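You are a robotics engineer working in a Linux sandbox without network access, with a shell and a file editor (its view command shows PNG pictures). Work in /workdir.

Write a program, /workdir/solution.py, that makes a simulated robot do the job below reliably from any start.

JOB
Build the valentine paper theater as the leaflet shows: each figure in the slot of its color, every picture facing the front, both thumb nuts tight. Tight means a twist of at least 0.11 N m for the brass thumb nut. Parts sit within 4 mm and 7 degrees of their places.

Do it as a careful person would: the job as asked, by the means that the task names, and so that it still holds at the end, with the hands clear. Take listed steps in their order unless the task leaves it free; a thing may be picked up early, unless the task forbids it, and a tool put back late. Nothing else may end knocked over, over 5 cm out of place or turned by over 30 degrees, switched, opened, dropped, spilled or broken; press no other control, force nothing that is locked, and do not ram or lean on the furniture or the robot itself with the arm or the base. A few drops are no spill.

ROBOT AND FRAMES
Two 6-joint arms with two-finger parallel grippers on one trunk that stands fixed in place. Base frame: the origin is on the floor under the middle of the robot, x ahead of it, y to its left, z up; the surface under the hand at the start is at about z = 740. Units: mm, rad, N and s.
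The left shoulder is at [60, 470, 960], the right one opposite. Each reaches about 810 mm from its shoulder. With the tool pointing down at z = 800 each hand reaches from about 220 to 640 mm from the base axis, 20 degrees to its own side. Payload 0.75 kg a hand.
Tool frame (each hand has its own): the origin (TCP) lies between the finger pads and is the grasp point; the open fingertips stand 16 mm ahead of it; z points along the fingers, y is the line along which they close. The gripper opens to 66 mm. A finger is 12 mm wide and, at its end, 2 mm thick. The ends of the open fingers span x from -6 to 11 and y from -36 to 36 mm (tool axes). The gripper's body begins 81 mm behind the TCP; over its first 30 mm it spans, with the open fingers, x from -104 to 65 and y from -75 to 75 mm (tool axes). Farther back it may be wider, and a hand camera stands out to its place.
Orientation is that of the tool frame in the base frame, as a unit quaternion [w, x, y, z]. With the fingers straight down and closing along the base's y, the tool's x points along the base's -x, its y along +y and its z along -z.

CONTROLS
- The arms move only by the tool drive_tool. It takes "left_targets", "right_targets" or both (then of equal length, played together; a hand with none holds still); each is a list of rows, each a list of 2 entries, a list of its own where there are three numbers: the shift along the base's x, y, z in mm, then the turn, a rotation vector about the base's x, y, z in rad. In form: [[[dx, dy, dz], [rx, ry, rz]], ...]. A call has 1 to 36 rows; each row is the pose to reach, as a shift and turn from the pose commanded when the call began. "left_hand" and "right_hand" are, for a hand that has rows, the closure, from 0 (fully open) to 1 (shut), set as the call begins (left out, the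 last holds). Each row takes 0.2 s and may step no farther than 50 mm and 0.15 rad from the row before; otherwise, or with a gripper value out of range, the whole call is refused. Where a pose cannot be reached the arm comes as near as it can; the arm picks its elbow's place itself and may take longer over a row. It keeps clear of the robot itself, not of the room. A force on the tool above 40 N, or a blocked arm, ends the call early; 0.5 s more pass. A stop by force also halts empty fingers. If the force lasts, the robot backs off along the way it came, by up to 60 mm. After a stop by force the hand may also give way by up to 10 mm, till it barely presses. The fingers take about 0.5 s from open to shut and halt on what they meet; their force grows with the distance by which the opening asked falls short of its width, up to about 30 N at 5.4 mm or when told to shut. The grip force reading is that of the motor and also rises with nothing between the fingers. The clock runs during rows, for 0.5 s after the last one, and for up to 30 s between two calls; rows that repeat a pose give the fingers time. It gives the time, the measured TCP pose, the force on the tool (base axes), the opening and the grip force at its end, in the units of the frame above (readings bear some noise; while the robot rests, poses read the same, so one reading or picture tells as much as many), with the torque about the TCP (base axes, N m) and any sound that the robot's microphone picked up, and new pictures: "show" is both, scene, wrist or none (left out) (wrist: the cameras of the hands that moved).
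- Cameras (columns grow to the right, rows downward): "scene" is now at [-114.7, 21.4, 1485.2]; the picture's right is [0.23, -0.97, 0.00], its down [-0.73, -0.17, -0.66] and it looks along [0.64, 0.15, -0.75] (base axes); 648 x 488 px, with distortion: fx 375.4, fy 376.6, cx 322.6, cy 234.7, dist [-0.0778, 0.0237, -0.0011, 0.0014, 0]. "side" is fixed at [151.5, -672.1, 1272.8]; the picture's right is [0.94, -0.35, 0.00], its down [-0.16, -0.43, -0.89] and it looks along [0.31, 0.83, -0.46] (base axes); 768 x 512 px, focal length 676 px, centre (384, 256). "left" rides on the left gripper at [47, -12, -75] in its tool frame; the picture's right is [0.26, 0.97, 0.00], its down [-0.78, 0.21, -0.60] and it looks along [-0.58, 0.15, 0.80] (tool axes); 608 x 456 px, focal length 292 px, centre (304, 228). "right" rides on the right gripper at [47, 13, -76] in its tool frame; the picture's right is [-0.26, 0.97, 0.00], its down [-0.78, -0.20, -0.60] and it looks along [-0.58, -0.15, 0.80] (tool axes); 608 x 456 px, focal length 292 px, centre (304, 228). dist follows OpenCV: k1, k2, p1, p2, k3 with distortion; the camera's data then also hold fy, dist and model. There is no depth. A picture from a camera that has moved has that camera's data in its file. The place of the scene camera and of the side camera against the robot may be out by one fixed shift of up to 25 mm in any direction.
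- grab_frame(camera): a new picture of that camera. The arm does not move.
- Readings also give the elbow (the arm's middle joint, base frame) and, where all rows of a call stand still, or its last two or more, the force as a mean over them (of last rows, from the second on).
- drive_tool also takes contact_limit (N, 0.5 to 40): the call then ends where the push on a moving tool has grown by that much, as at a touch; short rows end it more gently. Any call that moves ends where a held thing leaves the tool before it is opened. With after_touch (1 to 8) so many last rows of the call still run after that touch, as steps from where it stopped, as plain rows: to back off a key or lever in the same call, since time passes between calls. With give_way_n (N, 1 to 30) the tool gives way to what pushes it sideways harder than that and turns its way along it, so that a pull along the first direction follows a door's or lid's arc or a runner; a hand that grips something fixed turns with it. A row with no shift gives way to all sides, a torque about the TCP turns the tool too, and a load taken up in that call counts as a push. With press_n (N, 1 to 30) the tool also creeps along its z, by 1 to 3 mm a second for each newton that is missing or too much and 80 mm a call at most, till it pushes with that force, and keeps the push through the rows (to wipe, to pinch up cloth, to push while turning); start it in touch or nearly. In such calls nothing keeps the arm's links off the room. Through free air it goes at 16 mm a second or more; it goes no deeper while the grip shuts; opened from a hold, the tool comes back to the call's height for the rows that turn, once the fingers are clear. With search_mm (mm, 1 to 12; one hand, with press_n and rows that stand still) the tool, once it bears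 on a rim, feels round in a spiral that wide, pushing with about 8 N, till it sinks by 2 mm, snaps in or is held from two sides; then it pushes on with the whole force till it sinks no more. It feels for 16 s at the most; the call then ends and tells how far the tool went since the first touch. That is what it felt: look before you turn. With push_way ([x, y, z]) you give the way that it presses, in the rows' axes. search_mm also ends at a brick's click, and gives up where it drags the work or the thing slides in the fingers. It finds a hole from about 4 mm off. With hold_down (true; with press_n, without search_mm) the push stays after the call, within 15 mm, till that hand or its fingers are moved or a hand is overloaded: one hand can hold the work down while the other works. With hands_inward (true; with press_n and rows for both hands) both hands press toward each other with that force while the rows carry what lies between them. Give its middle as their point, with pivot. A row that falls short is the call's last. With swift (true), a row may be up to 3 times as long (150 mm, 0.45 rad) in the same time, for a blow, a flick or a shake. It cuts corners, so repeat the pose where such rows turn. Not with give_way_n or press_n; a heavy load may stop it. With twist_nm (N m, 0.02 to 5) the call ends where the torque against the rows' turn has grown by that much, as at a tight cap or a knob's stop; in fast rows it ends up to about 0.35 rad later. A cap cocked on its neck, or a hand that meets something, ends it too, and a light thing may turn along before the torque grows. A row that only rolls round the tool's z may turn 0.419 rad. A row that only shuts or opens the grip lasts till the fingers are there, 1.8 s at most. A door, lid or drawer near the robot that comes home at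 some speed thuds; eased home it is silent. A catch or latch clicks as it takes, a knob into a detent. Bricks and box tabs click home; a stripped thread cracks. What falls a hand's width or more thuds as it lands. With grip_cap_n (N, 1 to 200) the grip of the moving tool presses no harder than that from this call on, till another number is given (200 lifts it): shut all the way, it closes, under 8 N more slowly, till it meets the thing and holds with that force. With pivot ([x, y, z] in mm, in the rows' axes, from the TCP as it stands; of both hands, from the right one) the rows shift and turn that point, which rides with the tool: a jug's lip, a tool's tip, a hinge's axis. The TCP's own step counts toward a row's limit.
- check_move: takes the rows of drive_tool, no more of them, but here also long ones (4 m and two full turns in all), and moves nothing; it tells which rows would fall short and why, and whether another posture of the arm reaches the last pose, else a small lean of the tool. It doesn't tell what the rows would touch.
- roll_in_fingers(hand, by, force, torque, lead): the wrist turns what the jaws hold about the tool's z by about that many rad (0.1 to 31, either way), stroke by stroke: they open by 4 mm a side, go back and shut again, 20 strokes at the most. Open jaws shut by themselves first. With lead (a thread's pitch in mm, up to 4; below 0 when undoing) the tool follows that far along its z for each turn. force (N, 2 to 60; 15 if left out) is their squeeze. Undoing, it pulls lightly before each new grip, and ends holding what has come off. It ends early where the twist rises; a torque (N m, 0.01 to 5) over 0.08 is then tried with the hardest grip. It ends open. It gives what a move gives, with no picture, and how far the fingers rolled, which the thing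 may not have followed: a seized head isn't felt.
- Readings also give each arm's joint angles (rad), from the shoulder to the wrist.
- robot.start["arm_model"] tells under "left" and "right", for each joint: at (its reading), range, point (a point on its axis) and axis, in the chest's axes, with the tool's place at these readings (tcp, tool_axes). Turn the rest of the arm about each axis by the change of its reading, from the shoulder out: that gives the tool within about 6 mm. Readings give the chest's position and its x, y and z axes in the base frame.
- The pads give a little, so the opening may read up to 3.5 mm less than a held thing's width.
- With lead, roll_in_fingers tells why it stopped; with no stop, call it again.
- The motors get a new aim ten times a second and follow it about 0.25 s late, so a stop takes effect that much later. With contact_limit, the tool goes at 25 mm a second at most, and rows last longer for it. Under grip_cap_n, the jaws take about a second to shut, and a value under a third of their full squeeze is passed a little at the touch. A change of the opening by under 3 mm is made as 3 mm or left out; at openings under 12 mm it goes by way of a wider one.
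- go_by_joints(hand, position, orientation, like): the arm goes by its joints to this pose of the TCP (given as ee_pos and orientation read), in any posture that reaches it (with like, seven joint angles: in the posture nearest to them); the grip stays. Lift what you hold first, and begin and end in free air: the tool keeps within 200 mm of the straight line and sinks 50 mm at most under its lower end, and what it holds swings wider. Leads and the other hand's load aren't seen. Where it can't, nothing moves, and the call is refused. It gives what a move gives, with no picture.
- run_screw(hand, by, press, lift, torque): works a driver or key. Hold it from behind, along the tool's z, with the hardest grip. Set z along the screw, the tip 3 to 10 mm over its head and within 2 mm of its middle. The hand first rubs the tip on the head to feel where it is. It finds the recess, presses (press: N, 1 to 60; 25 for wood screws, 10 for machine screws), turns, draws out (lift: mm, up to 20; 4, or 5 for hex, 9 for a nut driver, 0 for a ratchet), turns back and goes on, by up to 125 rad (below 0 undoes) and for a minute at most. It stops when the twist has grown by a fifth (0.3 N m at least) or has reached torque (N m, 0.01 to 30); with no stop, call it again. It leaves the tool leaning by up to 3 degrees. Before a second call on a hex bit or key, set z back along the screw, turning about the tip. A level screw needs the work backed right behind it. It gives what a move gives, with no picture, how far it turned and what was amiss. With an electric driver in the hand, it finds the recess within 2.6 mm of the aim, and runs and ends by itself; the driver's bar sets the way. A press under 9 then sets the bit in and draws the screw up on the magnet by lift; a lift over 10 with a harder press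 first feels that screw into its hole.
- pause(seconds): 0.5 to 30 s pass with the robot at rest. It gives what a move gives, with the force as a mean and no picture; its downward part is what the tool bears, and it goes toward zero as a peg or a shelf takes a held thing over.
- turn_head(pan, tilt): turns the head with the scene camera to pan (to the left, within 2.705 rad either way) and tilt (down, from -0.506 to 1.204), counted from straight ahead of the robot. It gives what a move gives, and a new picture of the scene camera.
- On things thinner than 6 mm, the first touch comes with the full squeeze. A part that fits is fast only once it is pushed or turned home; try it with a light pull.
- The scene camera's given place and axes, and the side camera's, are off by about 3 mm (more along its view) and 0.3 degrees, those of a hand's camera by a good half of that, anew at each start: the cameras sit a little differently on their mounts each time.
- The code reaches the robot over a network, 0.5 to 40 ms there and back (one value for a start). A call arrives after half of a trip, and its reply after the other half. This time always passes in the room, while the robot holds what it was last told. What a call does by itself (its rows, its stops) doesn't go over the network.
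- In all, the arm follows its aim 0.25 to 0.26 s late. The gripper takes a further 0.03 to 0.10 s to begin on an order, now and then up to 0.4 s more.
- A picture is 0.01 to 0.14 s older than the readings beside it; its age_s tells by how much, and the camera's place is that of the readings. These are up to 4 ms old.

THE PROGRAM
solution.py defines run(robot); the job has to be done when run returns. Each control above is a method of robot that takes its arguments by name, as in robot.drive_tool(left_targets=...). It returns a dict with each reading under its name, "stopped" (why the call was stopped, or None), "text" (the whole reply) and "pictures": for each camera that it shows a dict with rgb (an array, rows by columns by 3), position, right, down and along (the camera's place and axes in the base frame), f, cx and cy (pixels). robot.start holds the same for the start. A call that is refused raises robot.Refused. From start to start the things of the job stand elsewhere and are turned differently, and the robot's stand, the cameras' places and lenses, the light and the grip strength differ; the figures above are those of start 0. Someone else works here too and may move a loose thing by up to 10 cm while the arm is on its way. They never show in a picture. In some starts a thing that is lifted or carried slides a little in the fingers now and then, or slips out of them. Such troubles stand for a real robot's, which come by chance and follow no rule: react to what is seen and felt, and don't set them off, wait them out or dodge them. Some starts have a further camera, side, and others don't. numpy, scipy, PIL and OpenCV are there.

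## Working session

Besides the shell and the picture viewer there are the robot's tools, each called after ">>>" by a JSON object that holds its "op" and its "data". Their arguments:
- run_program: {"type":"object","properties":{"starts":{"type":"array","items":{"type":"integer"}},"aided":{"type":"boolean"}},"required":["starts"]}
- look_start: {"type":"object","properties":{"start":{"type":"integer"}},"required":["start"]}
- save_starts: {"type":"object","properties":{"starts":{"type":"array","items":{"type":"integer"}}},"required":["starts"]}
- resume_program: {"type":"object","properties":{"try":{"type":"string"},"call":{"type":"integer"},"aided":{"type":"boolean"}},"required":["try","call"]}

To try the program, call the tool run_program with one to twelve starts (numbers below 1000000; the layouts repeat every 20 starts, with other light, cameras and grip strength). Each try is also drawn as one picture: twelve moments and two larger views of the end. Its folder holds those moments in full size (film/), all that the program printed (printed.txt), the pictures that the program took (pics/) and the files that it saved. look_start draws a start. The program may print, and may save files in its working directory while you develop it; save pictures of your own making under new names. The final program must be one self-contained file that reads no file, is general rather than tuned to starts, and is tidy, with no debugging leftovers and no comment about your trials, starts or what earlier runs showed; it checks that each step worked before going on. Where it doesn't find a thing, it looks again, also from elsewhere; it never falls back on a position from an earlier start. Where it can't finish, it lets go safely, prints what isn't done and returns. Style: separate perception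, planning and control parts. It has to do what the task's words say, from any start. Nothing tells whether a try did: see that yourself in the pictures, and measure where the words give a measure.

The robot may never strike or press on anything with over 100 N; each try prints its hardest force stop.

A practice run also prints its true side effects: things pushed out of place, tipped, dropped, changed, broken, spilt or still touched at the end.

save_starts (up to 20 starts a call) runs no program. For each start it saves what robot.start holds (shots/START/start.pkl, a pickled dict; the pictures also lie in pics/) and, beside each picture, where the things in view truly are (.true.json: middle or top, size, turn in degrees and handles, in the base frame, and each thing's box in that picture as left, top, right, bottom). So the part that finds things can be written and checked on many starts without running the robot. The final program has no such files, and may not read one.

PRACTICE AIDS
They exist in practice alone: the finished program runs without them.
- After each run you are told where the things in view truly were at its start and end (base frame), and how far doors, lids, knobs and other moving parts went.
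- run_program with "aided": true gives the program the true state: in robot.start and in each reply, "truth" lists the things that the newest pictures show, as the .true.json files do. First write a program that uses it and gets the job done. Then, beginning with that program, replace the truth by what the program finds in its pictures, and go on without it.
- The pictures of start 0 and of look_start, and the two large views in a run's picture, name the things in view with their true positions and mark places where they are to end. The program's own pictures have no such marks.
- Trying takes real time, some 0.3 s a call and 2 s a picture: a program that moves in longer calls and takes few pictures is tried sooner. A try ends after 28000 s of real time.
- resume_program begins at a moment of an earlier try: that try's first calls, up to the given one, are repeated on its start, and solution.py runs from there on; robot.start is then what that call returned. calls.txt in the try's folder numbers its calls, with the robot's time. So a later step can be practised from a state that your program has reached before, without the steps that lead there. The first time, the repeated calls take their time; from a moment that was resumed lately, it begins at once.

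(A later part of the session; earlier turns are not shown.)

```bash
cd /workdir && wc -l src/*.py && cat dev/build.sh && ls runs | tail -5
```

```text
    93 src/a_math.py
    87 src/b_shape.py
   170 src/c_kit.py
   210 src/d_vision.py
   131 src/e_belief.py
   125 src/f_arm.py
   188 src/g_world.py
   158 src/h_plan.py
   325 src/i_jobs.py
   155 src/j_hand.py
   325 src/k_skills.py
   219 src/l_run.py
  2186 total
#!/bin/bash
cd /workdir; cat src/*.py "$@" dev/rec.py > solution.py; python3 -m py_compile solution.py && echo built
023_start111
023_start115
023_start117
023_start118
024_start118
```

```bash
cd /workdir && cat src/i_jobs.py
```

```text
# ============================================================================
# Planning: the leaflet's steps, the grips for them, and where the stage stands
# ============================================================================

PAD = np.array([3.0, 0.0, 8.0])
APPROACH, HOVER = 40.0, 12.0

Grip = namedtuple("Grip", "arm tool cost sweep", defaults=[0.0])
Solid = namedtuple("Solid", "shape pose")


def grip_at(point, rotation):
    """The tool pose that has the middle of its pads at this point."""
    return pose(point, rotation) @ pose(-PAD)


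def grip_over(point, rotation, floor):
    """The same, drawn back along the fingers until their tips end at this height."""
    tool = grip_at(point, rotation)
    lowest = apply(tool, [(-3, 0, 16.7), (8.6, 0, 16.7)])[:, 2].min()
    return tool @ pose(EZ * (floor - lowest) / rotation[2, 2])


def askew(tool, degrees):
    """The pose turned about its pads, out of the plane of what they hold."""
    return tool @ pose(PAD, turn(EX * degrees * DEG)) @ pose(-PAD)


def from_side(side, degrees):
    """Closing along x, leaning in from the arm's side."""
    return leaning(-side * np.pi / 2, degrees * DEG, -side * np.pi / 2)


def from_front(degrees):
    """Closing along y, leaning away from the robot."""
    return leaning(0, degrees * DEG, 0)


def card_grips(arm, height, offsets, flipped):
    return [Grip(arm, grip_at((0, arm.side * offset, height), from_side(arm.side, tilt) @ turn(EZ * np.pi * flip)),
                 ((tilt - 30) / 25) ** 2 + (offset / 60) ** 2 + 0.2 * (flip != flipped))
            for tilt in range(22, 71, 8) for offset in offsets for flip in (0, 1)]


def wall_grips(arm):
    return [Grip(arm, inverse(wall_pose(arm.side, 0, 0, 0)) @ grip_at((-offset, 0, 108), from_front(tilt)),
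                 ((tilt - 25) / 25) ** 2 + (offset / 40) ** 2) for tilt in range(15, 66, 10) for offset in (0, 20, 36)]


def roof_grips(arm):
    """By the ends of its block."""
    return [Grip(arm, grip_over((0, 0, 15), from_front(tilt), ROOF_PLATE + 1.5), ((tilt - 20) / 25) ** 2)
            for tilt in range(10, 61, 10)]


def nut_grips(arm):
    """A leaning hand turns the nut by sweeping round it, so far to either side."""
    return [Grip(arm, grip_over((0, 0, 8), leaning(bearing, tilt * DEG, bearing), 2.5), (tilt / 22) ** 2 + 25 / sweep, sweep * DEG)
            for bearing in -arm.side * np.arange(18, 80, 18) * DEG for tilt in range(0, 49, 8)
            for sweep in ((72, 54, 36) if tilt else (144,))]


def bush_grips(arm):
    """In front of the red flat there is no room for a hand across the card, so it is taken by its edges."""
    return [Grip(arm, pose((0, 0, 18.5), from_front(tilt)) @ pose((-3, 0, -11)), ((tilt - 50) / 15) ** 2) for tilt in (45, 50, 55, 60)]


def stage_grips(arm, side, wall_stands):
    """The stage is pulled by the front edge of a wall, or before that by the rim beside the wall's slot."""
    if wall_stands:
        return [Grip(arm, grip_at((-42, side * WALL_APART, height), from_front(tilt)), ((tilt - 50) / 25) ** 2 + height / 200)
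                for tilt in (40, 50, 60) for height in (25, 45)]
    return [Grip(arm, grip_over((x, side * 80.1, -2), from_front(tilt), -6), ((tilt - 20) / 25) ** 2 + (x / 40) ** 2)
            for tilt in (10, 20, 30, 40) for x in (2, -16)]


class Job:
    """One part, its seat on the stage, and the grips that can take it there.

    depth: how far it goes down from where it enters. widths: the fingers' opening round it, on it and when they let go.
    play: how far, in mm and degrees, it may sit off. turns: in how many turns about the vertical it looks the same.
    drop: how far over its seat it may be let go. thread: the part of the depth that it has to be screwed down.
    """

    def __init__(self, stage, part, seat, depth, grips, widths, play, facing=EX, host=None, turns=1, drop=0, thread=0):
        self.part, self.seat, self.depth, self.grips, self.play, self.facing = part, seat, depth, grips, play, facing
        self.turns, self.drop, self.thread = turns, drop, thread
        self.open, self.shut, self.loose = widths
        self.base, self.seat_on_base = (host.part, inverse(host.seat) @ seat) if host else (stage, seat)
        self.fits, self.picks = {}, {}

    def seat_pose(self):
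        return self.base.pose @ self.seat_on_base

    def doubt(self):
        """How far off the part may have come to rest. The grooves hide a flat's ends, and hold them."""
        return Doubt(self.part, (2, 0, 12) if self.drop else (2, 2, 4), 3)

    def sits(self):
        shift, angle = apart(self.seat_pose(), self.part.pose)
        return shift < 3 and angle < 5 * DEG

    def tools(self, grip):
        """The poses of the hand at the seat, on the stage."""
        return [self.seat @ pose(rotation=turn(EZ * angle)) @ grip.tool for angle in sorted({-grip.sweep, 0.0, grip.sweep}, key=abs)]


def leaflet(world):
    """The jobs in the leaflet's order."""
    arms, jobs = world.arms, {}
    card_play = (0.2, 0.2, 0.1), (0.3, 1.5, 0.5)

    def add(name, *details, **more):
        jobs[name] = Job(world.stage, world.parts[name], *details, **more)

    def beside(stand):
        return arms["left" if stand[1] > 0 else "right"]

    for name, (slot, _) in FIGURE_SLOTS.items():
        grips = card_grips(beside(CUT_OUTS[name][0]), world.parts[name].shape.boxes[0, 1, 2] - 13, [0], False)
        add(name, pose((*slot, -TAB)), TAB, grips, (20, 1.8, 14), card_play)
    for name, side in SIDES.items():
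        add(name + " wall", wall_pose(side, WALL_MIDDLE, WALL_APART, 0), WALL_TAB, wall_grips(arms[name]), (30, 11, 26),
            ((0.2, 0.2, 0.1), (0.15, 0.1, 0.2)), facing=EY)
    for name, (stand, groove, *_) in FLATS.items():
        grips = card_grips(beside(stand), FLAT_HEIGHT - 6, [0, 20, 40, 55], True)
        add(name, pose((WALL_MIDDLE + groove, 0, 0)), WALL_HEIGHT, grips, (22, 1.8, 12), ((0.3, 0.4, 0.3), 0.15),
            facing=unit((1, np.sign(stand[1]), 0)), drop=30)
    add("roof", pose((WALL_MIDDLE, 0, WALL_HEIGHT)), STUD_HEIGHT, roof_grips(arms["left"]) + roof_grips(arms["right"]),
        (64, 43, 58), ((1, 1, 0.2), (0.1, 0.2, 0.7)), facing=unit((0, 1, 1)), turns=2)
    for name, side in SIDES.items():
        add(name + " nut", pose((WALL_MIDDLE, side * STUD_APART, WALL_HEIGHT + ROOF_PLATE)), STUD_HEIGHT - ROOF_PLATE,
            nut_grips(arms[name]), (42, 23, 38), ((0.2, 0.2, 0.5), 0), turns=20, thread=6)
    add("bush", pose((*BUSH_SLOT, -TAB)), TAB, bush_grips(arms["right"]), (66, 56.4, 64), card_play, facing=EY)
    add("heart", jobs["roof"].seat @ pose(EZ * (ROOF_HEIGHT - TAB)), TAB, card_grips(arms["left"], 46, [9], True),
        (20, 1.8, 14), card_play, host=jobs["roof"])
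    return list(jobs.values())


def cheapest(options, terms):
    """The least cost and its option; `terms` yields the parts of an option's cost, the quickest to work out first."""
    best = (np.inf, None)
    for option in options:
        total = 0.0
        for term in terms(option):
            total += term
            if total >= best[0]:
                break
        else:
            best = (total, option)
    return best


def pinch_cost(clear):
    return max(0.0, 6 / (clear + 3) - 0.4) if clear > 0 else np.inf


def stretch_cost(spare):
    return max(0.0, 1 - spare / 30) if spare > 0 else np.inf


class Planner:
    DRAG_COST = 1.5
    ROOF_REST = pose((BATTEN[0] - 8, 0, BOARD_TOP + 8))
    RIM = np.array([point for point in skin([(z, -58, 58, -86, 86) for z in (-10, 0)], 5) if (abs(point[:2]) == (58, 86)).any()])

    def __init__(self, world):
        self.world, self.jobs = world, leaflet(world)
        places = [pose((x, y, STAGE_TOP), turn(EZ * yaw * DEG))
                  for yaw in range(-36, 37, 12) for y in range(-60, 61, 15) for x in range(-15, 46, 12)]
        self.places = [place for place in places if self.stands_free(place, [world.board])]
        self.roof = next(job for job in self.jobs if job.part.name == "roof")
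        self.table, self.theaters = {}, {}

    def forget(self):
        """Drop what was worked out for the roof and the nuts where they lay."""
        for job in self.jobs:
            if job.turns > 1:
                job.picks.clear()
                self.table.pop(job, None)

    def built(self, job, stage):
        """What stands on the stage before this job, as one solid."""
        if job not in self.theaters:
            self.theaters[job] = shape = Shape()
            earlier = self.jobs[:self.jobs.index(job)] if job else self.jobs
            corners = [apply(one.seat, box) for one in earlier for box in one.part.shape.boxes]
            shape.boxes = np.sort(corners + [np.zeros((2, 3))], axis=1)
        return [Solid(self.theaters[job], stage), Solid(self.world.stage.shape, stage)]

    def waiting(self, job):
        """What stands round the stage while this job's part is in the hand."""
        later = self.jobs[self.jobs.index(job) + 1:] if job else []
        return [self.world.table, self.world.board] + [one.part for one in later if one.part not in self.world.unplaced]

    def fit(self, job, grip):
        """The cost of the hand's closeness to the theater, and how far over its seat the part has to be let go."""
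        if id(grip) not in job.fits:
            stage = pose(STAGE_HOME)
            tools, theater = [stage @ tool for tool in job.tools(grip)], self.built(job, stage)
            costs = [(pinch_cost(clearance(grip.arm, [shifted(tool, EZ * drop) for tool in tools], job.loose, theater)), drop)
                     for drop in range(0, job.drop + 1, 5)]
            job.fits[id(grip)] = min((cost + drop / 20, drop) for cost, drop in costs)
        return job.fits[id(grip)]

    def pick(self, job, grip, stage):
        """The cost of taking the part with this grip: which of its like turns is taken, and how askew."""
        def terms(option):
            like, skew = option
            yield (skew / 9) ** 2
            tool = job.part.pose @ pose(rotation=turn(EZ * like)) @ askew(grip.tool, skew)
            poses = tool, tool @ pose(-EZ * APPROACH / 2), tool @ pose(-EZ * APPROACH), shifted(tool, EZ * 25)
            if (id(grip), option) not in job.picks:
                cost = stretch_cost(min(spare_reach(grip.arm, one) for one in poses))
                if np.isfinite(cost):
                    cost += pinch_cost(clearance(grip.arm, poses[:3], job.open, self.waiting(job), BOARD_TOP + 12))
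                    cost += (job.turns > 1) * abs(grip.arm.joints_to_reach(tool)[[3, 5]]).sum() / 20
                job.picks[id(grip), option] = cost
            yield job.picks[id(grip), option]
            yield pinch_cost(clearance(grip.arm, poses, job.open, self.built(job, stage)) - 3)

        if job.part.parent is not None:
            return 0.0, (0.0, 0)
        likes = 2 * np.pi * np.arange(job.turns) / job.turns
        skews = sorted(range(-12, 13, 2), key=abs) if job.drop else [0]
        options = [(like, skew) for like in likes for skew in skews]
        if job.turns > 1:
            options.sort(key=lambda option: job.picks.get((id(grip), option), 0))
        return cheapest(options, terms)

    def choose(self, job, stage, margin=0.0):
        """The least cost of a job with the stage at this pose, and the grip for it."""
        def terms(grip):
            yield grip.cost
            tools = [stage @ tool for tool in job.tools(grip)]
            yield np.inf if min(wrist_spare(grip.arm, tool) for tool in tools) < margin else 0
            cost, drop = self.fit(job, grip)
            yield cost
            yield np.inf if grip.sweep and abs(grip.arm.joints_to_reach(tools[0])[5]) + grip.sweep > JOINT_HIGH[5] - 0.2 else 0
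            yield stretch_cost(min(spare_reach(grip.arm, shifted(tool, EZ * height))
                                   for tool in tools for height in (drop, job.depth + HOVER)) - margin)
            yield self.pick(job, grip, stage)[0]
            tools = [shifted(tool, EZ * drop) for tool in tools]
            yield pinch_cost(clearance(grip.arm, tools, job.loose, self.waiting(job)) - margin / 2)

        return cheapest(sorted(job.grips, key=lambda grip: grip.cost), terms)

    def stands_free(self, stage, others, margin=5.5):
        return room(apply(stage, self.RIM), others, margin + 1) > margin

    def loose(self, job):
        """The parts that lie on the mat until this job is done."""
        return [one.part for one in self.jobs[self.jobs.index(job):]
                if one.turns > 1 and one.part.parent is None and one.part not in self.world.unplaced]

    def outlook(self, job, roof=None):
        """For this job and each later one, the least cost of all from there on with the stage at each of the places."""
        ahead, result = np.full(len(self.places), self.DRAG_COST), [np.zeros(len(self.places))]
        for one in self.jobs[self.jobs.index(job):][::-1]:
            if one not in self.table:
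                self.table[one] = np.array([self.choose(one, place, 4)[0] for place in self.places])
            others = [roof if roof and part.shape is roof.shape else part for part in self.loose(one)]
            free = np.array([self.stands_free(place, others) for place in self.places])
            ahead = np.where(free, np.minimum(self.table[one], 30), 60) + np.minimum(ahead, ahead.min() + self.DRAG_COST)
            result.insert(0, ahead)
        return result

    def cost_of_staying(self, job, outlook):
        """The least cost of all from this job on, if it is done with the stage where it is."""
        so_far, least = 0.0, np.inf
        for one, later in zip(self.jobs[self.jobs.index(job):], outlook[1:]):
            so_far += self.choose(one, self.world.stage.pose)[0]
            least = min(least, so_far + later.min() + self.DRAG_COST)
            if so_far > least:
                break
        return least

    def pull(self, job, start, goal):
        """The least cost of pulling the stage straight from start to goal before this job, and the grip for it."""
        path = [between(start, goal, part) for part in np.linspace(0, 1, 7)]
        around = self.waiting(job) + ([job.part] if job and job.part.parent is None else [])
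        if not all(self.stands_free(stage, around[1:], 2) for stage in path[2:]):
            return np.inf, None

        def terms(grip):
            yield grip.cost
            yield stretch_cost(min(spare_reach(grip.arm, stage @ grip.tool) for stage in path))
            yield pinch_cost(room(hand_points(grip.arm, grip.tool, 22), self.built(job, pose())[:1], 3) + 5)
            yield pinch_cost(clearance(grip.arm, [stage @ grip.tool for stage in path], 22, around) - 2)

        standing = [one.part.name for one in (self.jobs[:self.jobs.index(job)] if job else self.jobs)]
        return cheapest([grip for arm in self.world.arms.values() for name, side in SIDES.items()
                         for grip in stage_grips(arm, side, name + " wall" in standing)], terms)

    def first_pull(self, job, goal):
        """The grip and the end of the first of one or two pulls that take the stage to the goal."""
        start = self.world.stage.pose
        cost, grip = self.pull(job, start, goal)
        if cost < 3:
            return grip, goal
        middle = between(start, goal, 0.5)
        for via in sorted(self.places, key=lambda place: np.dot(apart(place, middle), (1, 100)))[:40]:
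            first = self.pull(job, start, via)
            if first[0] + self.DRAG_COST < cost and first[0] + self.pull(job, via, goal)[0] + self.DRAG_COST < cost:
                return first[1], via
        return (grip, goal) if grip else None

    def better_place(self, job):
        """The pull that should come before this job, if any."""
        if self.choose(job, self.world.stage.pose)[0] < 1 and not self.table:
            return None
        outlook = self.outlook(job)
        staying = self.cost_of_staying(job, outlook)
        for k in np.argsort(outlook[0])[:12]:
            if outlook[0][k] + self.DRAG_COST < staying and np.isfinite(self.table[job][k]):
                pull = self.first_pull(job, self.places[k])
                if pull:
                    return pull
        return None

    def roof_is_in_the_way(self, job):
        roof = self.world.parts["roof"]
        if roof not in self.loose(job) or not self.table or np.linalg.norm((roof.pose - self.ROOF_REST)[:2, 3]) < 5:
            return False
        return self.outlook(job, Solid(roof.shape, self.ROOF_REST))[0].min() + self.DRAG_COST < self.outlook(job)[0].min()
```

```bash
cd /workdir && cat src/h_plan.py
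```

```text
# ============================================================================
# Planning: reach, room for the hand, and places to look from
# ============================================================================

REACH = 598.0


def skin(sections, spacing):
    """Points over a solid given by rectangular sections (z, least x, most x, least y, most y)."""
    points = []
    for first, second in zip(sections, sections[1:]):
        for z, x0, x1, y0, y1 in np.linspace(first, second, int(abs(first[0] - second[0]) / spacing) + 2):
            xs, ys = (np.linspace(low, high, int((high - low) / spacing) + 2) for low, high in ((x0, x1), (y0, y1)))
            lid = z in (sections[0][0], sections[-1][0])
            points += [(x, y, z) for x in xs for y in ys if lid or x in (x0, x1) or y in (y0, y1)]
    return np.unique(points, axis=0)


TIP_SKIN = skin([(16.7, -3, 8.6, 0, 2.2), (5, -6, 11, 0, 7.5), (-15, -14, 17, 2, 17), (-24, -17, 19.7, 3, 20)], 4)
FINGER_SKIN = skin([(-24, -17, 19.7, 3, 20), (-45, -24, 26, 5, 27), (-72, -26, 26, 5, 27)], 9)
PALM_SKIN = np.r_[skin([(-72, -28, 26, -76, 76), (-100, -38, 32, -76, 76)], 11),
                  skin([(-90, -110, -70, -24, 24), (-137, -110, -70, -24, 24)], 13),
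                  skin([(-100, -43, 22, -24, 24), (-140, -43, 43, -43, 43), (-225, -36, 36, -36, 36)], 18)]
CAMERA_SKIN = skin([(-70, 30, 65, 0, 25), (-98, 30, 65, 0, 25)], 9)

# The robot's own deck, which ends at this x and z of the base frame, and the balls (x, y, z, radius) that it keeps off it.
DECK = (166, 814)
HAND_BALLS = np.array([(0, 36, 10, 26), (0, -36, 10, 26), (38, 0, -78, 44), (0, 45, -85, 51), (0, -45, -85, 51), (0, 0, -200, 45)])


def hand_points(arm, tool, opening):
    """Points over the hand, those of the fingertips first."""
    fingers = [(part + EY * opening / 2) * (1, side, 1) for part in (TIP_SKIN, FINGER_SKIN) for side in (1, -1)]
    return apply(tool, np.concatenate(fingers + [PALM_SKIN, CAMERA_SKIN * (1, -arm.side, 1)]))


def arm_points(arm, tool, opening):
    """Points over the hand and the forearm, in the world."""
    elbow, wrist = apply(arm.base, chain(arm.side, joints_for(arm.side, inverse(arm.base) @ tool))[2][2:4])
    across = unit(np.cross(wrist - elbow, EZ))
    around = 36 * np.array([across, -across, np.cross(across, unit(wrist - elbow)), -np.cross(across, unit(wrist - elbow))])
    return np.r_[hand_points(arm, tool, opening), (np.linspace(wrist, elbow, 12)[:, None] + around).reshape(-1, 3)]


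def room(points, bodies, enough):
    """The least distance from the points to the bodies, up to what is enough."""
    least = enough
    for body in bodies:
        local = apply(inverse(body.pose), points)
        boxes = body.shape.boxes
        local = local[((local > boxes[:, 0].min(0) - least) & (local < boxes[:, 1].max(0) + least)).all(1)]
        if len(local):
            beyond = np.maximum(boxes[:, None, 0] - local, local - boxes[:, None, 1])
            least = min(least, (np.linalg.norm(np.maximum(beyond, 0), axis=2) + np.minimum(beyond.max(2), 0)).min())
    return least


def clearance(arm, tools, opening, bodies, floor=0.0):
    """How near the arm comes to the bodies, leaving out fingertips below the floor.

    Beyond the fingertips the points are so far apart that a card fits between them, so these count as nearer.
    """
    tips, rest = np.split(np.array([arm_points(arm, tool, opening) for tool in tools]), [2 * len(TIP_SKIN)], axis=1)
    return min(room(tips[tips[..., 2] > floor], bodies, 14) + 1, room(rest.reshape(-1, 3), bodies, 19) - 4.5)


def deck_spare(arm, tool):
    beyond = apply(inverse(arm.base) @ tool, HAND_BALLS[:, :3])[:, ::2] - DECK
    return (np.linalg.norm(np.maximum(beyond, 0), axis=1) - HAND_BALLS[:, 3]).min()


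def wrist_spare(arm, tool):
    """How many mm the wrist could still go out."""
    return REACH - np.linalg.norm(tool[:3, 3] - tool[:3, 2] * HAND - apply(arm.base, SHOULDER * (1, arm.side, 1)))


def spare_reach(arm, tool):
    """The same, but less near the deck, and below zero where a joint cannot take the pose."""
    spare = min(wrist_spare(arm, tool), 1.5 * deck_spare(arm, tool))
    if spare > 0:
        joints = joints_for(arm.side, inverse(arm.base) @ tool) - arm.state[arm.OFFSET]
        if (joints < JOINT_LOW + 0.1).any() or (joints > JOINT_HIGH - 0.1).any() or joints[4] < 0.2:
            return -100.0
    return spare


def leaning(bearing, tilt, roll):
    """Fingers down, rolled about the vertical, then tilted so that they point toward this bearing."""
    return turn(tilt * np.array([np.sin(bearing), -np.cos(bearing), 0])) @ turn(EZ * roll) @ DOWN


def looking_at(arm, target, bearing, tilt, distance):
    """The tool pose, leaning this way, from which its camera has the target straight ahead."""
    tool = pose(rotation=leaning(bearing, tilt, bearing))
    return shifted(tool, target - apply(tool @ arm.camera.state, (0, 0, distance)))


class Trouble(Exception):
    """A step that did not work."""


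def load_points(part, local):
    """Points over a part that is held at this place in the tool frame."""
    boxes = [skin([(low[2], low[0], high[0], low[1], high[1]), (high[2], low[0], high[0], low[1], high[1])], 12)
             for low, high in part.shape.boxes]
    return apply(local, np.concatenate(boxes))


def within_reach(arm, tool):
    """The pose, drawn toward the shoulder as far as the arm needs."""
    inward = unit((apply(arm.base, SHOULDER * (1, arm.side, 1)) - apply(tool, (0, 0, -HAND))) * (1, 1, 0))
    for _ in range(3):
        tool = shifted(tool, inward * np.clip(-spare_reach(arm, tool), 0, 40) * (deck_spare(arm, tool) > 0))
    return tool


def route(world, arm, start, goal):
    """Two poses, over the start and over the goal, between which the arm can swing freely."""
    held = world.held_by(arm)
    bodies = [body for body in world.drawn() if body is not held]
    load, opening = (np.zeros((0, 3)), 66) if held is None else (load_points(held, held.state), arm.opening)
    other = world.other(arm)
    in_the_way = cKDTree(arm_points(other, other.pose, other.opening))
    keep_off = min(20.0, in_the_way.query(arm_points(arm, start, opening))[0].min() - 4)

    def free(tool):
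        points = np.r_[arm_points(arm, tool, opening), apply(tool, load)]
        return min(deck_spare(arm, tool), room(points, bodies, 20)) > 18 and in_the_way.query(points, distance_upper_bound=25)[0].min() > keep_off

    for level in np.arange(min(start[2, 3], goal[2, 3]), 1200, 20):
        ends = [within_reach(arm, shifted(tool, EZ * (level - tool[2, 3]))) if level > tool[2, 3] else tool for tool in (start, goal)]
        first, last = (arm.joints_to_reach(tool) for tool in ends)
        count = int(np.abs(last - first).max() / 0.04) + 2
        if all(free(arm.pose_at(joints)) for joints in np.linspace(first, last, count)):
            return ends
    raise Trouble("no free way for the %s hand" % arm.name)


def viewpoint(world, arm, target, normal, busy, screen):
    """A pose, clear of the busy points, from which this arm's camera sees the target past the screen, and squarely."""
    in_the_way, screen = cKDTree(busy), cKDTree(screen)
    tools = [looking_at(arm, target, -arm.side * bearing * DEG, tilt * DEG, distance)
             for bearing in range(-15, 106, 15) for tilt in (-5, 10, 25, 40, 50) for distance in (160, 190, 220, 260, 310)]

    def merit(tool):
        sight = (tool @ arm.camera.state)[:3, 3] - target
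        return (0.3 + abs(unit(sight) @ normal)) / np.linalg.norm(sight)

    for tool in sorted(tools, key=merit, reverse=True):
        if spare_reach(arm, tool) > 5 and deck_spare(arm, tool) > 20:
            points = arm_points(arm, tool, 66)
            sight = np.linspace((tool @ arm.camera.state)[:3, 3], target, 60)[:-4]
            if (screen.query(sight)[0].min() > 7 and room(sight[:-10], world.drawn(), 5) > 0
                    and room(points, world.drawn(), 25) > 20 and in_the_way.query(points)[0].min() > 35):
                return tool
    return None
```

```bash
cd /workdir && cat src/j_hand.py src/l_run.py
```

```text
# ============================================================================
# Control: moving one soft arm to true poses
# ============================================================================

class Lag:
    """How far each joint rests from its command: a bias, a sag under weight, and friction against its last way."""

    def __init__(self):
        self.terms = np.array([[1, 1.5, 0, 0, 0, 0], [0, 2.5, 3.3, 13, 5, 0],
                               [3.5, 2.5, 3, 2.3, 1.6, 3.3], [0, 1.4, 1.7, 0, 0, 0]]).T * 1e-3
        spread = np.array([[1, 2, 2, 1, 1, 1], [0, 0.7, 1, 6, 6, 0], [2, 2, 2, 1.5, 1.5, 2], [0, 0.7, 0.8, 2, 2, 0]]).T * 1e-3
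        self.covariance = spread[:, :, None] ** 2 * np.eye(4)

    @staticmethod
    def factors(weight, way):
        return np.c_[np.ones(6), weight, -way, -way * np.abs(weight)]

    def of(self, weight, way):
        return (self.terms * self.factors(weight, way)).sum(1)

    def learn(self, weight, way, seen, moved):
        factors = self.factors(weight, way)
        self.covariance[:, 0, 0] += 0.0003 ** 2
        along = np.einsum("jab,jb->ja", self.covariance, factors)
        gain = along / ((along * factors).sum(1) + 0.002 ** 2)[:, None] * moved[:, None]
        self.terms += gain * np.clip(seen - self.of(weight, way), -0.01, 0.01)[:, None]
        self.covariance -= gain[:, :, None] * along[:, None, :]


def eased(count):
    """The parts of a move at which its rows end: even steps, and shorter ones at the end."""
    return np.r_[np.arange(1, count), count - 0.35, count - 0.1, count] / count


class Hand:
    ROW_SHIFT, ROW_TURN, ROWS = 48.0, 0.145, 36

    def __init__(self, robot, world, name):
        self.robot, self.world, self.name, self.arm = robot, world, name, world.arms[name]
        self.lag, self.way, self.grip_order = Lag(), np.zeros(6), {}
        self.aimed = self.arm.joints.copy()
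        self.command = self.command_for(self.aimed, self.way)

    @property
    def aim(self):
        return self.arm.pose_at(self.aimed)

    def command_for(self, joints, way):
        return chain(self.arm.side, joints - self.lag.of(weight_on(self.arm.side, joints), way))[0]

    def take_in(self, reply):
        for arm in self.world.arms.values():
            arm.read(reply)
        return reply

    def synchronise(self):
        """Go to the present place by an absolute command, so that the robot's command is known exactly."""
        self.aimed, self.way = self.arm.joints.copy(), np.zeros(6)
        self.command = self.command_for(self.aimed, self.way)
        x, y, z, w = Rotation.from_matrix(self.command[:3, :3]).as_quat()
        try:
            self.take_in(self.robot.go_by_joints(hand=self.name, position=self.command[:3, 3].tolist(), orientation=[w, x, y, z],
                                                 like=np.insert(self.aimed, 2, 0).tolist()))
        except self.robot.Refused:
            self.command = self.arm.reading

    def send(self, commands):
        """Play commanded poses as rows, in as many calls as they need."""
        rows, last = [], self.command
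        options, self.grip_order = self.grip_order, {}
        for command in commands:
            shift, angle = apart(last, command)
            count = int(max(shift / self.ROW_SHIFT, angle / self.ROW_TURN)) + 1
            rows += [between(last, command, (k + 1) / count) for k in range(count)]
            last = command
        for part in np.array_split(np.array(rows), (len(rows) - 1) // self.ROWS + 1):
            options[self.name + "_targets"] = [[(row[:3, 3] - self.command[:3, 3]).tolist(),
                                                turn_vector(row @ inverse(self.command)).tolist()] for row in part]
            reply = self.take_in(self.robot.drive_tool(**options))
            self.command = part[-1]
            if reply["stopped"] or "out of reach" in reply["text"]:
                say('STOP', self.name, reply["stopped"], reply["text"][:300])  # dev
                self.synchronise()
                raise Trouble("the %s arm stopped: %s" % (self.name, reply["stopped"] or "out of reach"))

    def follow(self, path, free):
        """Drive through joint angles, given as they should read."""
        commands, before = [], self.arm.joints
        for joints in path:
            self.way = np.clip(self.way + (joints - self.aimed) / 0.0005, -1, 1)
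            self.aimed = joints
            commands.append(self.command_for(joints, self.way))
        self.send(commands)
        if free:
            self.lag.learn(self.arm.weight, self.way, self.arm.joints - joints_for(self.arm.side, self.command),
                           (self.arm.joints - before) * self.way > 0.002)

    def swing(self, tool):
        """Go to a pose with all joints turning evenly."""
        start, end = self.aimed, self.arm.joints_to_reach(tool)
        count = int(max(np.abs(end - start) * (600, 600, 450, 300, 300, 300)) / 40) + 1
        self.follow([start + (end - start) * part for part in eased(count)], True)

    def glide(self, *tools, pace=20.0, free=False, wait=0):
        """Go through poses along straight lines, by so many mm a row, after so many rows at rest."""
        path = [self.aimed] * wait
        for start, end in zip((self.aim,) + tools, tools):
            shift, angle = apart(start, end)
            count = int(max(shift, angle * 250) / pace) + 1
            parts = eased(count) if end is tools[-1] else np.arange(1, count + 1) / count
            path += [self.arm.joints_to_reach(between(start, end, part)) for part in parts]
        self.follow(path, free)

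    def travel(self, tool):
        """Go to a pose over whatever is in between."""
        if np.dot(apart(self.aim, tool), (1, 200)) < 8:
            return self.glide(tool)
        over_start, over_goal = route(self.world, self.arm, self.aim, tool)
        if apart(self.aim, over_start)[0] > 1:
            self.glide(over_start, free=True)
        self.swing(over_goal)
        if apart(over_goal, tool)[0] > 1:
            self.glide(tool, free=True)

    def park(self):
        rest = self.world.trunk.pose @ pose((250, self.arm.side * 340, 1050), DOWN)
        if apart(self.aim, rest)[0] > 15:
            self.travel(rest)

    def settle(self, tool, tolerance=1.0, tries=3):
        """Shift the aim by what is still missing."""
        for _ in range(tries):
            missing = tool[:3, 3] - self.arm.pose[:3, 3]
            if np.linalg.norm(missing) < tolerance:
                break
            self.glide(shifted(self.aim, 0.7 * missing))

    def back_off(self, distance=APPROACH):
        self.glide(self.aim @ pose(-EZ * distance), pace=8)

    def order_opening(self, width):
        """The fingers go to this width as the next move begins."""
        self.grip_order = {self.name + "_hand": float(np.clip(1 - width / 66, 0, 1))}

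    def open_to(self, width):
        self.order_opening(width)
        self.send([self.command] * 3)

    def picture(self):
        return View(self.robot.grab_frame(camera=self.name)["pictures"][self.name], self.arm.camera)

    def look(self, *doubts):
        return self.world.see(self.picture(), *doubts)




# ============================================================================
# The job from start to end
# ============================================================================

class Crew:
    TRIES = 5

    def __init__(self, robot):
        self.robot, self.world = robot, World(robot.start)
        self.hands = {arm: Hand(robot, self.world, name) for name, arm in self.world.arms.items()}
        self.planner, self.handling, self.done = Planner(self.world), None, []

    def head_view(self):
        return View(self.robot.grab_frame(camera="scene")["pictures"]["scene"], self.world.head)

    def look_from_head(self, *doubts):
        return self.world.see(self.head_view(), *doubts)

    def park(self):
        for hand in sorted(self.hands.values(), key=lambda hand: -hand.aim[2, 3]):
            hand.park()

    def find_board(self):
        """Seek the board in the first picture, and then with the head turned other ways."""
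        picture = self.robot.start["pictures"]["scene"]
        for pan, tilt in ((0, 0.9), (0.3, 0.8), (-0.3, 0.8), (0, 0.7), (None, None)):
            merit = agreement(self.world.find_board(picture))
            say('board', merit, six(self.world.trunk.pose))  # dev
            if merit > 0.4:
                return
            if pan is not None:
                picture = self.robot.turn_head(pan=pan, tilt=tilt)["pictures"]["scene"]
        raise Trouble("the board is not to be seen")

    def survey(self):
        """Find the board, and learn from a few looks at it how each arm truly stands."""
        self.find_board()
        for arm, hand in self.hands.items():
            self.world.calibrate_camera(arm, View(self.robot.start["pictures"][arm.name], arm.camera))
            hand.synchronise()
        for arm, hand in self.hands.items():
            self.hands[self.world.other(arm)].park()
            for tool in (pose((-110, arm.side * 170, 1000), from_front(20)), pose((-60, arm.side * 150, 960), from_front(30)),
                         pose((-50, arm.side * 110, 950), from_side(arm.side, 40))):
                hand.travel(within_reach(arm, tool))
                seen = hand.look()
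                say('calibrate', agreement(seen), arm.state[3:9] * 1e3)  # dev
        self.look_round()

    def views(self):
        """Views of the whole board: from the head with both hands out of the way, then from each free hand."""
        self.park()
        yield self.head_view()
        for arm, hand in self.hands.items():
            if not self.world.held_by(arm):
                hand.order_opening(66)
                for x, y in ((-170, 110), (-120, 260)):
                    hand.travel(within_reach(arm, pose((x, arm.side * y, 1010), from_front(-5))))
                    yield hand.picture()
                hand.park()

    def loose_parts(self):
        return [job.part for job in self.planner.jobs if job.turns > 1 and job.part.parent is None]

    def look_round(self):
        """Find the stage and the parts that lie loose anew."""
        world, loose = self.world, self.loose_parts()
        world.unplaced.update(loose)
        for view in self.views():
            stage_found = world.find_stage(view)
            for part in loose:
                if part in world.unplaced:
                    world.find_loose(view, part)
            if stage_found and not world.unplaced.intersection(loose):
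                break
        nuts = [part for part in loose if part.name.endswith("nut")]
        found = sorted((nut.pose for nut in nuts if nut not in world.unplaced), key=lambda place: -place[1, 3])
        if len(found) == 2:
            for nut, place in zip(nuts, found):
                nut.put(None, place, (2, 2, 0), 0)
        self.planner.forget()

    def glance(self):
        """Check from the head that nothing loose has been moved."""
        seen = self.look_from_head()
        things = [thing for thing in [self.world.stage] + self.loose_parts() if thing in seen]
        say('glance', *[np.round(seen[thing], 2) for thing in things])  # dev
        if any(seen[thing][0] > 8 and seen[thing][1] < 0.25 for thing in things):
            self.look_round()

    def regroup(self):
        """After a step that did not work: draw the hands back and find things anew."""
        for arm, hand in self.hands.items():
            part = self.world.held_by(arm)
            if part and self.handling.holds():
                continue
            if part:
                self.world.lose(part)
            if arm.pose[2, 3] < 940:
                hand.open_to(min(66, arm.opening + 8))
                hand.back_off()
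        self.look_round()

    def park_roof(self):
        job, stage = self.planner.roof, self.world.stage.pose
        grip = cheapest(job.grips, lambda one: (one.cost, self.planner.pick(job, one, stage)[0],
                                                stretch_cost(spare_reach(one.arm, Planner.ROOF_REST @ one.tool))))[1]
        if grip is None:
            raise Trouble("no hand can move the roof out of the way")
        self.handling = Handling(self, job, grip)
        self.handling.take()
        self.handling.put_down(Planner.ROOF_REST)
        self.planner.forget()

    def make_way(self, job):
        for _ in range(6):
            pull = self.planner.better_place(job)
            if self.planner.roof_is_in_the_way(job):
                say('PARK ROOF')  # dev
                self.park_roof()
            elif pull:
                say('PULL', pull[0].arm.name, six(pull[0].tool), six(pull[1]))  # dev
                pull_stage(self, *pull)
            else:
                break

    def take_up(self, job):
        """Get the stage to where this job can be done, and the part into a hand."""
        if self.handling and self.handling.part.parent is self.handling.arm:
            self.handling.put_down(self.handling.origin)
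        self.glance()
        if job.part in self.world.unplaced:
            raise Trouble("the %s is not to be seen" % job.part.name)
        self.make_way(job)
        cost, grip = self.planner.choose(job, self.world.stage.pose)
        if grip is None:
            raise Trouble("no hand can bring the %s to its place" % job.part.name)
        say('JOB', job.part.name, grip.arm.name, cost, 'tilt', np.arccos(-grip.tool[2, 2]) / DEG, 'sweep', grip.sweep / DEG, 'drop', self.planner.fit(job, grip)[1], 'skew', self.planner.pick(job, grip, self.world.stage.pose)[1][1])  # dev
        self.handling = Handling(self, job, grip)
        if not (job.thread and job.part.parent is job.base):
            self.handling.take()

    def inspect(self, job):
        """Look with each hand at a part on the stage. One that does not show there counts as lost."""
        part, looks = job.part, []
        target = apply(part.pose, (0, 0, part.shape.boxes[:, 1, 2].max() - 5))
        for arm, hand in self.hands.items():
            other = self.world.other(arm)
            busy = arm_points(other, other.pose, 66)
            lookout = viewpoint(self.world, arm, target, EX, busy, busy)
            if lookout is not None:
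                hand.order_opening(66)
                hand.travel(lookout)
            looks.append(hand.look(Doubt(self.world.stage, (4, 4, 0), (0, 0, 3)), job.doubt()))
            hand.park()
        say('inspect', six(inverse(job.seat_pose()) @ part.pose), *[np.round(s[part], 2) for s in looks])  # dev
        if not shows(part, looks, 0.2):
            self.world.lose(part)
            raise Trouble("the %s is not on the stage" % part.name)

    def do(self, job):
        if job.part.parent is job.base:
            self.inspect(job)
            if job.sits() and not job.thread:
                return self.done.append(job)
        if not isinstance(job.part.parent, Arm):
            self.take_up(job)
        handling = self.handling
        if job.part.parent is handling.arm:
            handling.bring()
            handling.insert()
        if job.thread:
            Screwing(handling).run()
        handling.let_go()
        self.done.append(job)

    def put_stage_back(self, home):
        for _ in range(3):
            pull = np.dot(apart(self.world.stage.pose, home), (1, 80)) > 8 and self.planner.first_pull(None, home)
            if pull:
                pull_stage(self, *pull)

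    def persist(self, action, *details):
        """Try an action, and after each trouble regroup and try it again."""
        for attempt in range(self.TRIES):
            try:
                if attempt:
                    self.regroup()
                return action(*details)
            except (Trouble, self.robot.Refused) as trouble:
                print("Trouble:", trouble)
                say('TROUBLE', trouble)  # dev
        raise Trouble("gave up")

    def finish(self):
        """Leave the hands empty and clear."""
        if self.handling and self.handling.part.parent is self.handling.arm:
            self.handling.put_down(self.handling.origin)
        self.park()


def run(robot):
    crew = Crew(robot)
    try:
        crew.persist(crew.survey)
        home = crew.world.stage.pose
        for job in crew.planner.jobs:
            crew.persist(crew.do, job)
        crew.persist(crew.put_stage_back, home)
    except Trouble as trouble:
        print("Trouble:", trouble)
    try:
        crew.persist(crew.finish)
    except Trouble:
        print("The hands could not be drawn clear.")
    missing = [job.part.name for job in crew.planner.jobs if job not in crew.done]
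    print("Not done: " + ", ".join(missing) if missing else "The theater is built.")
```

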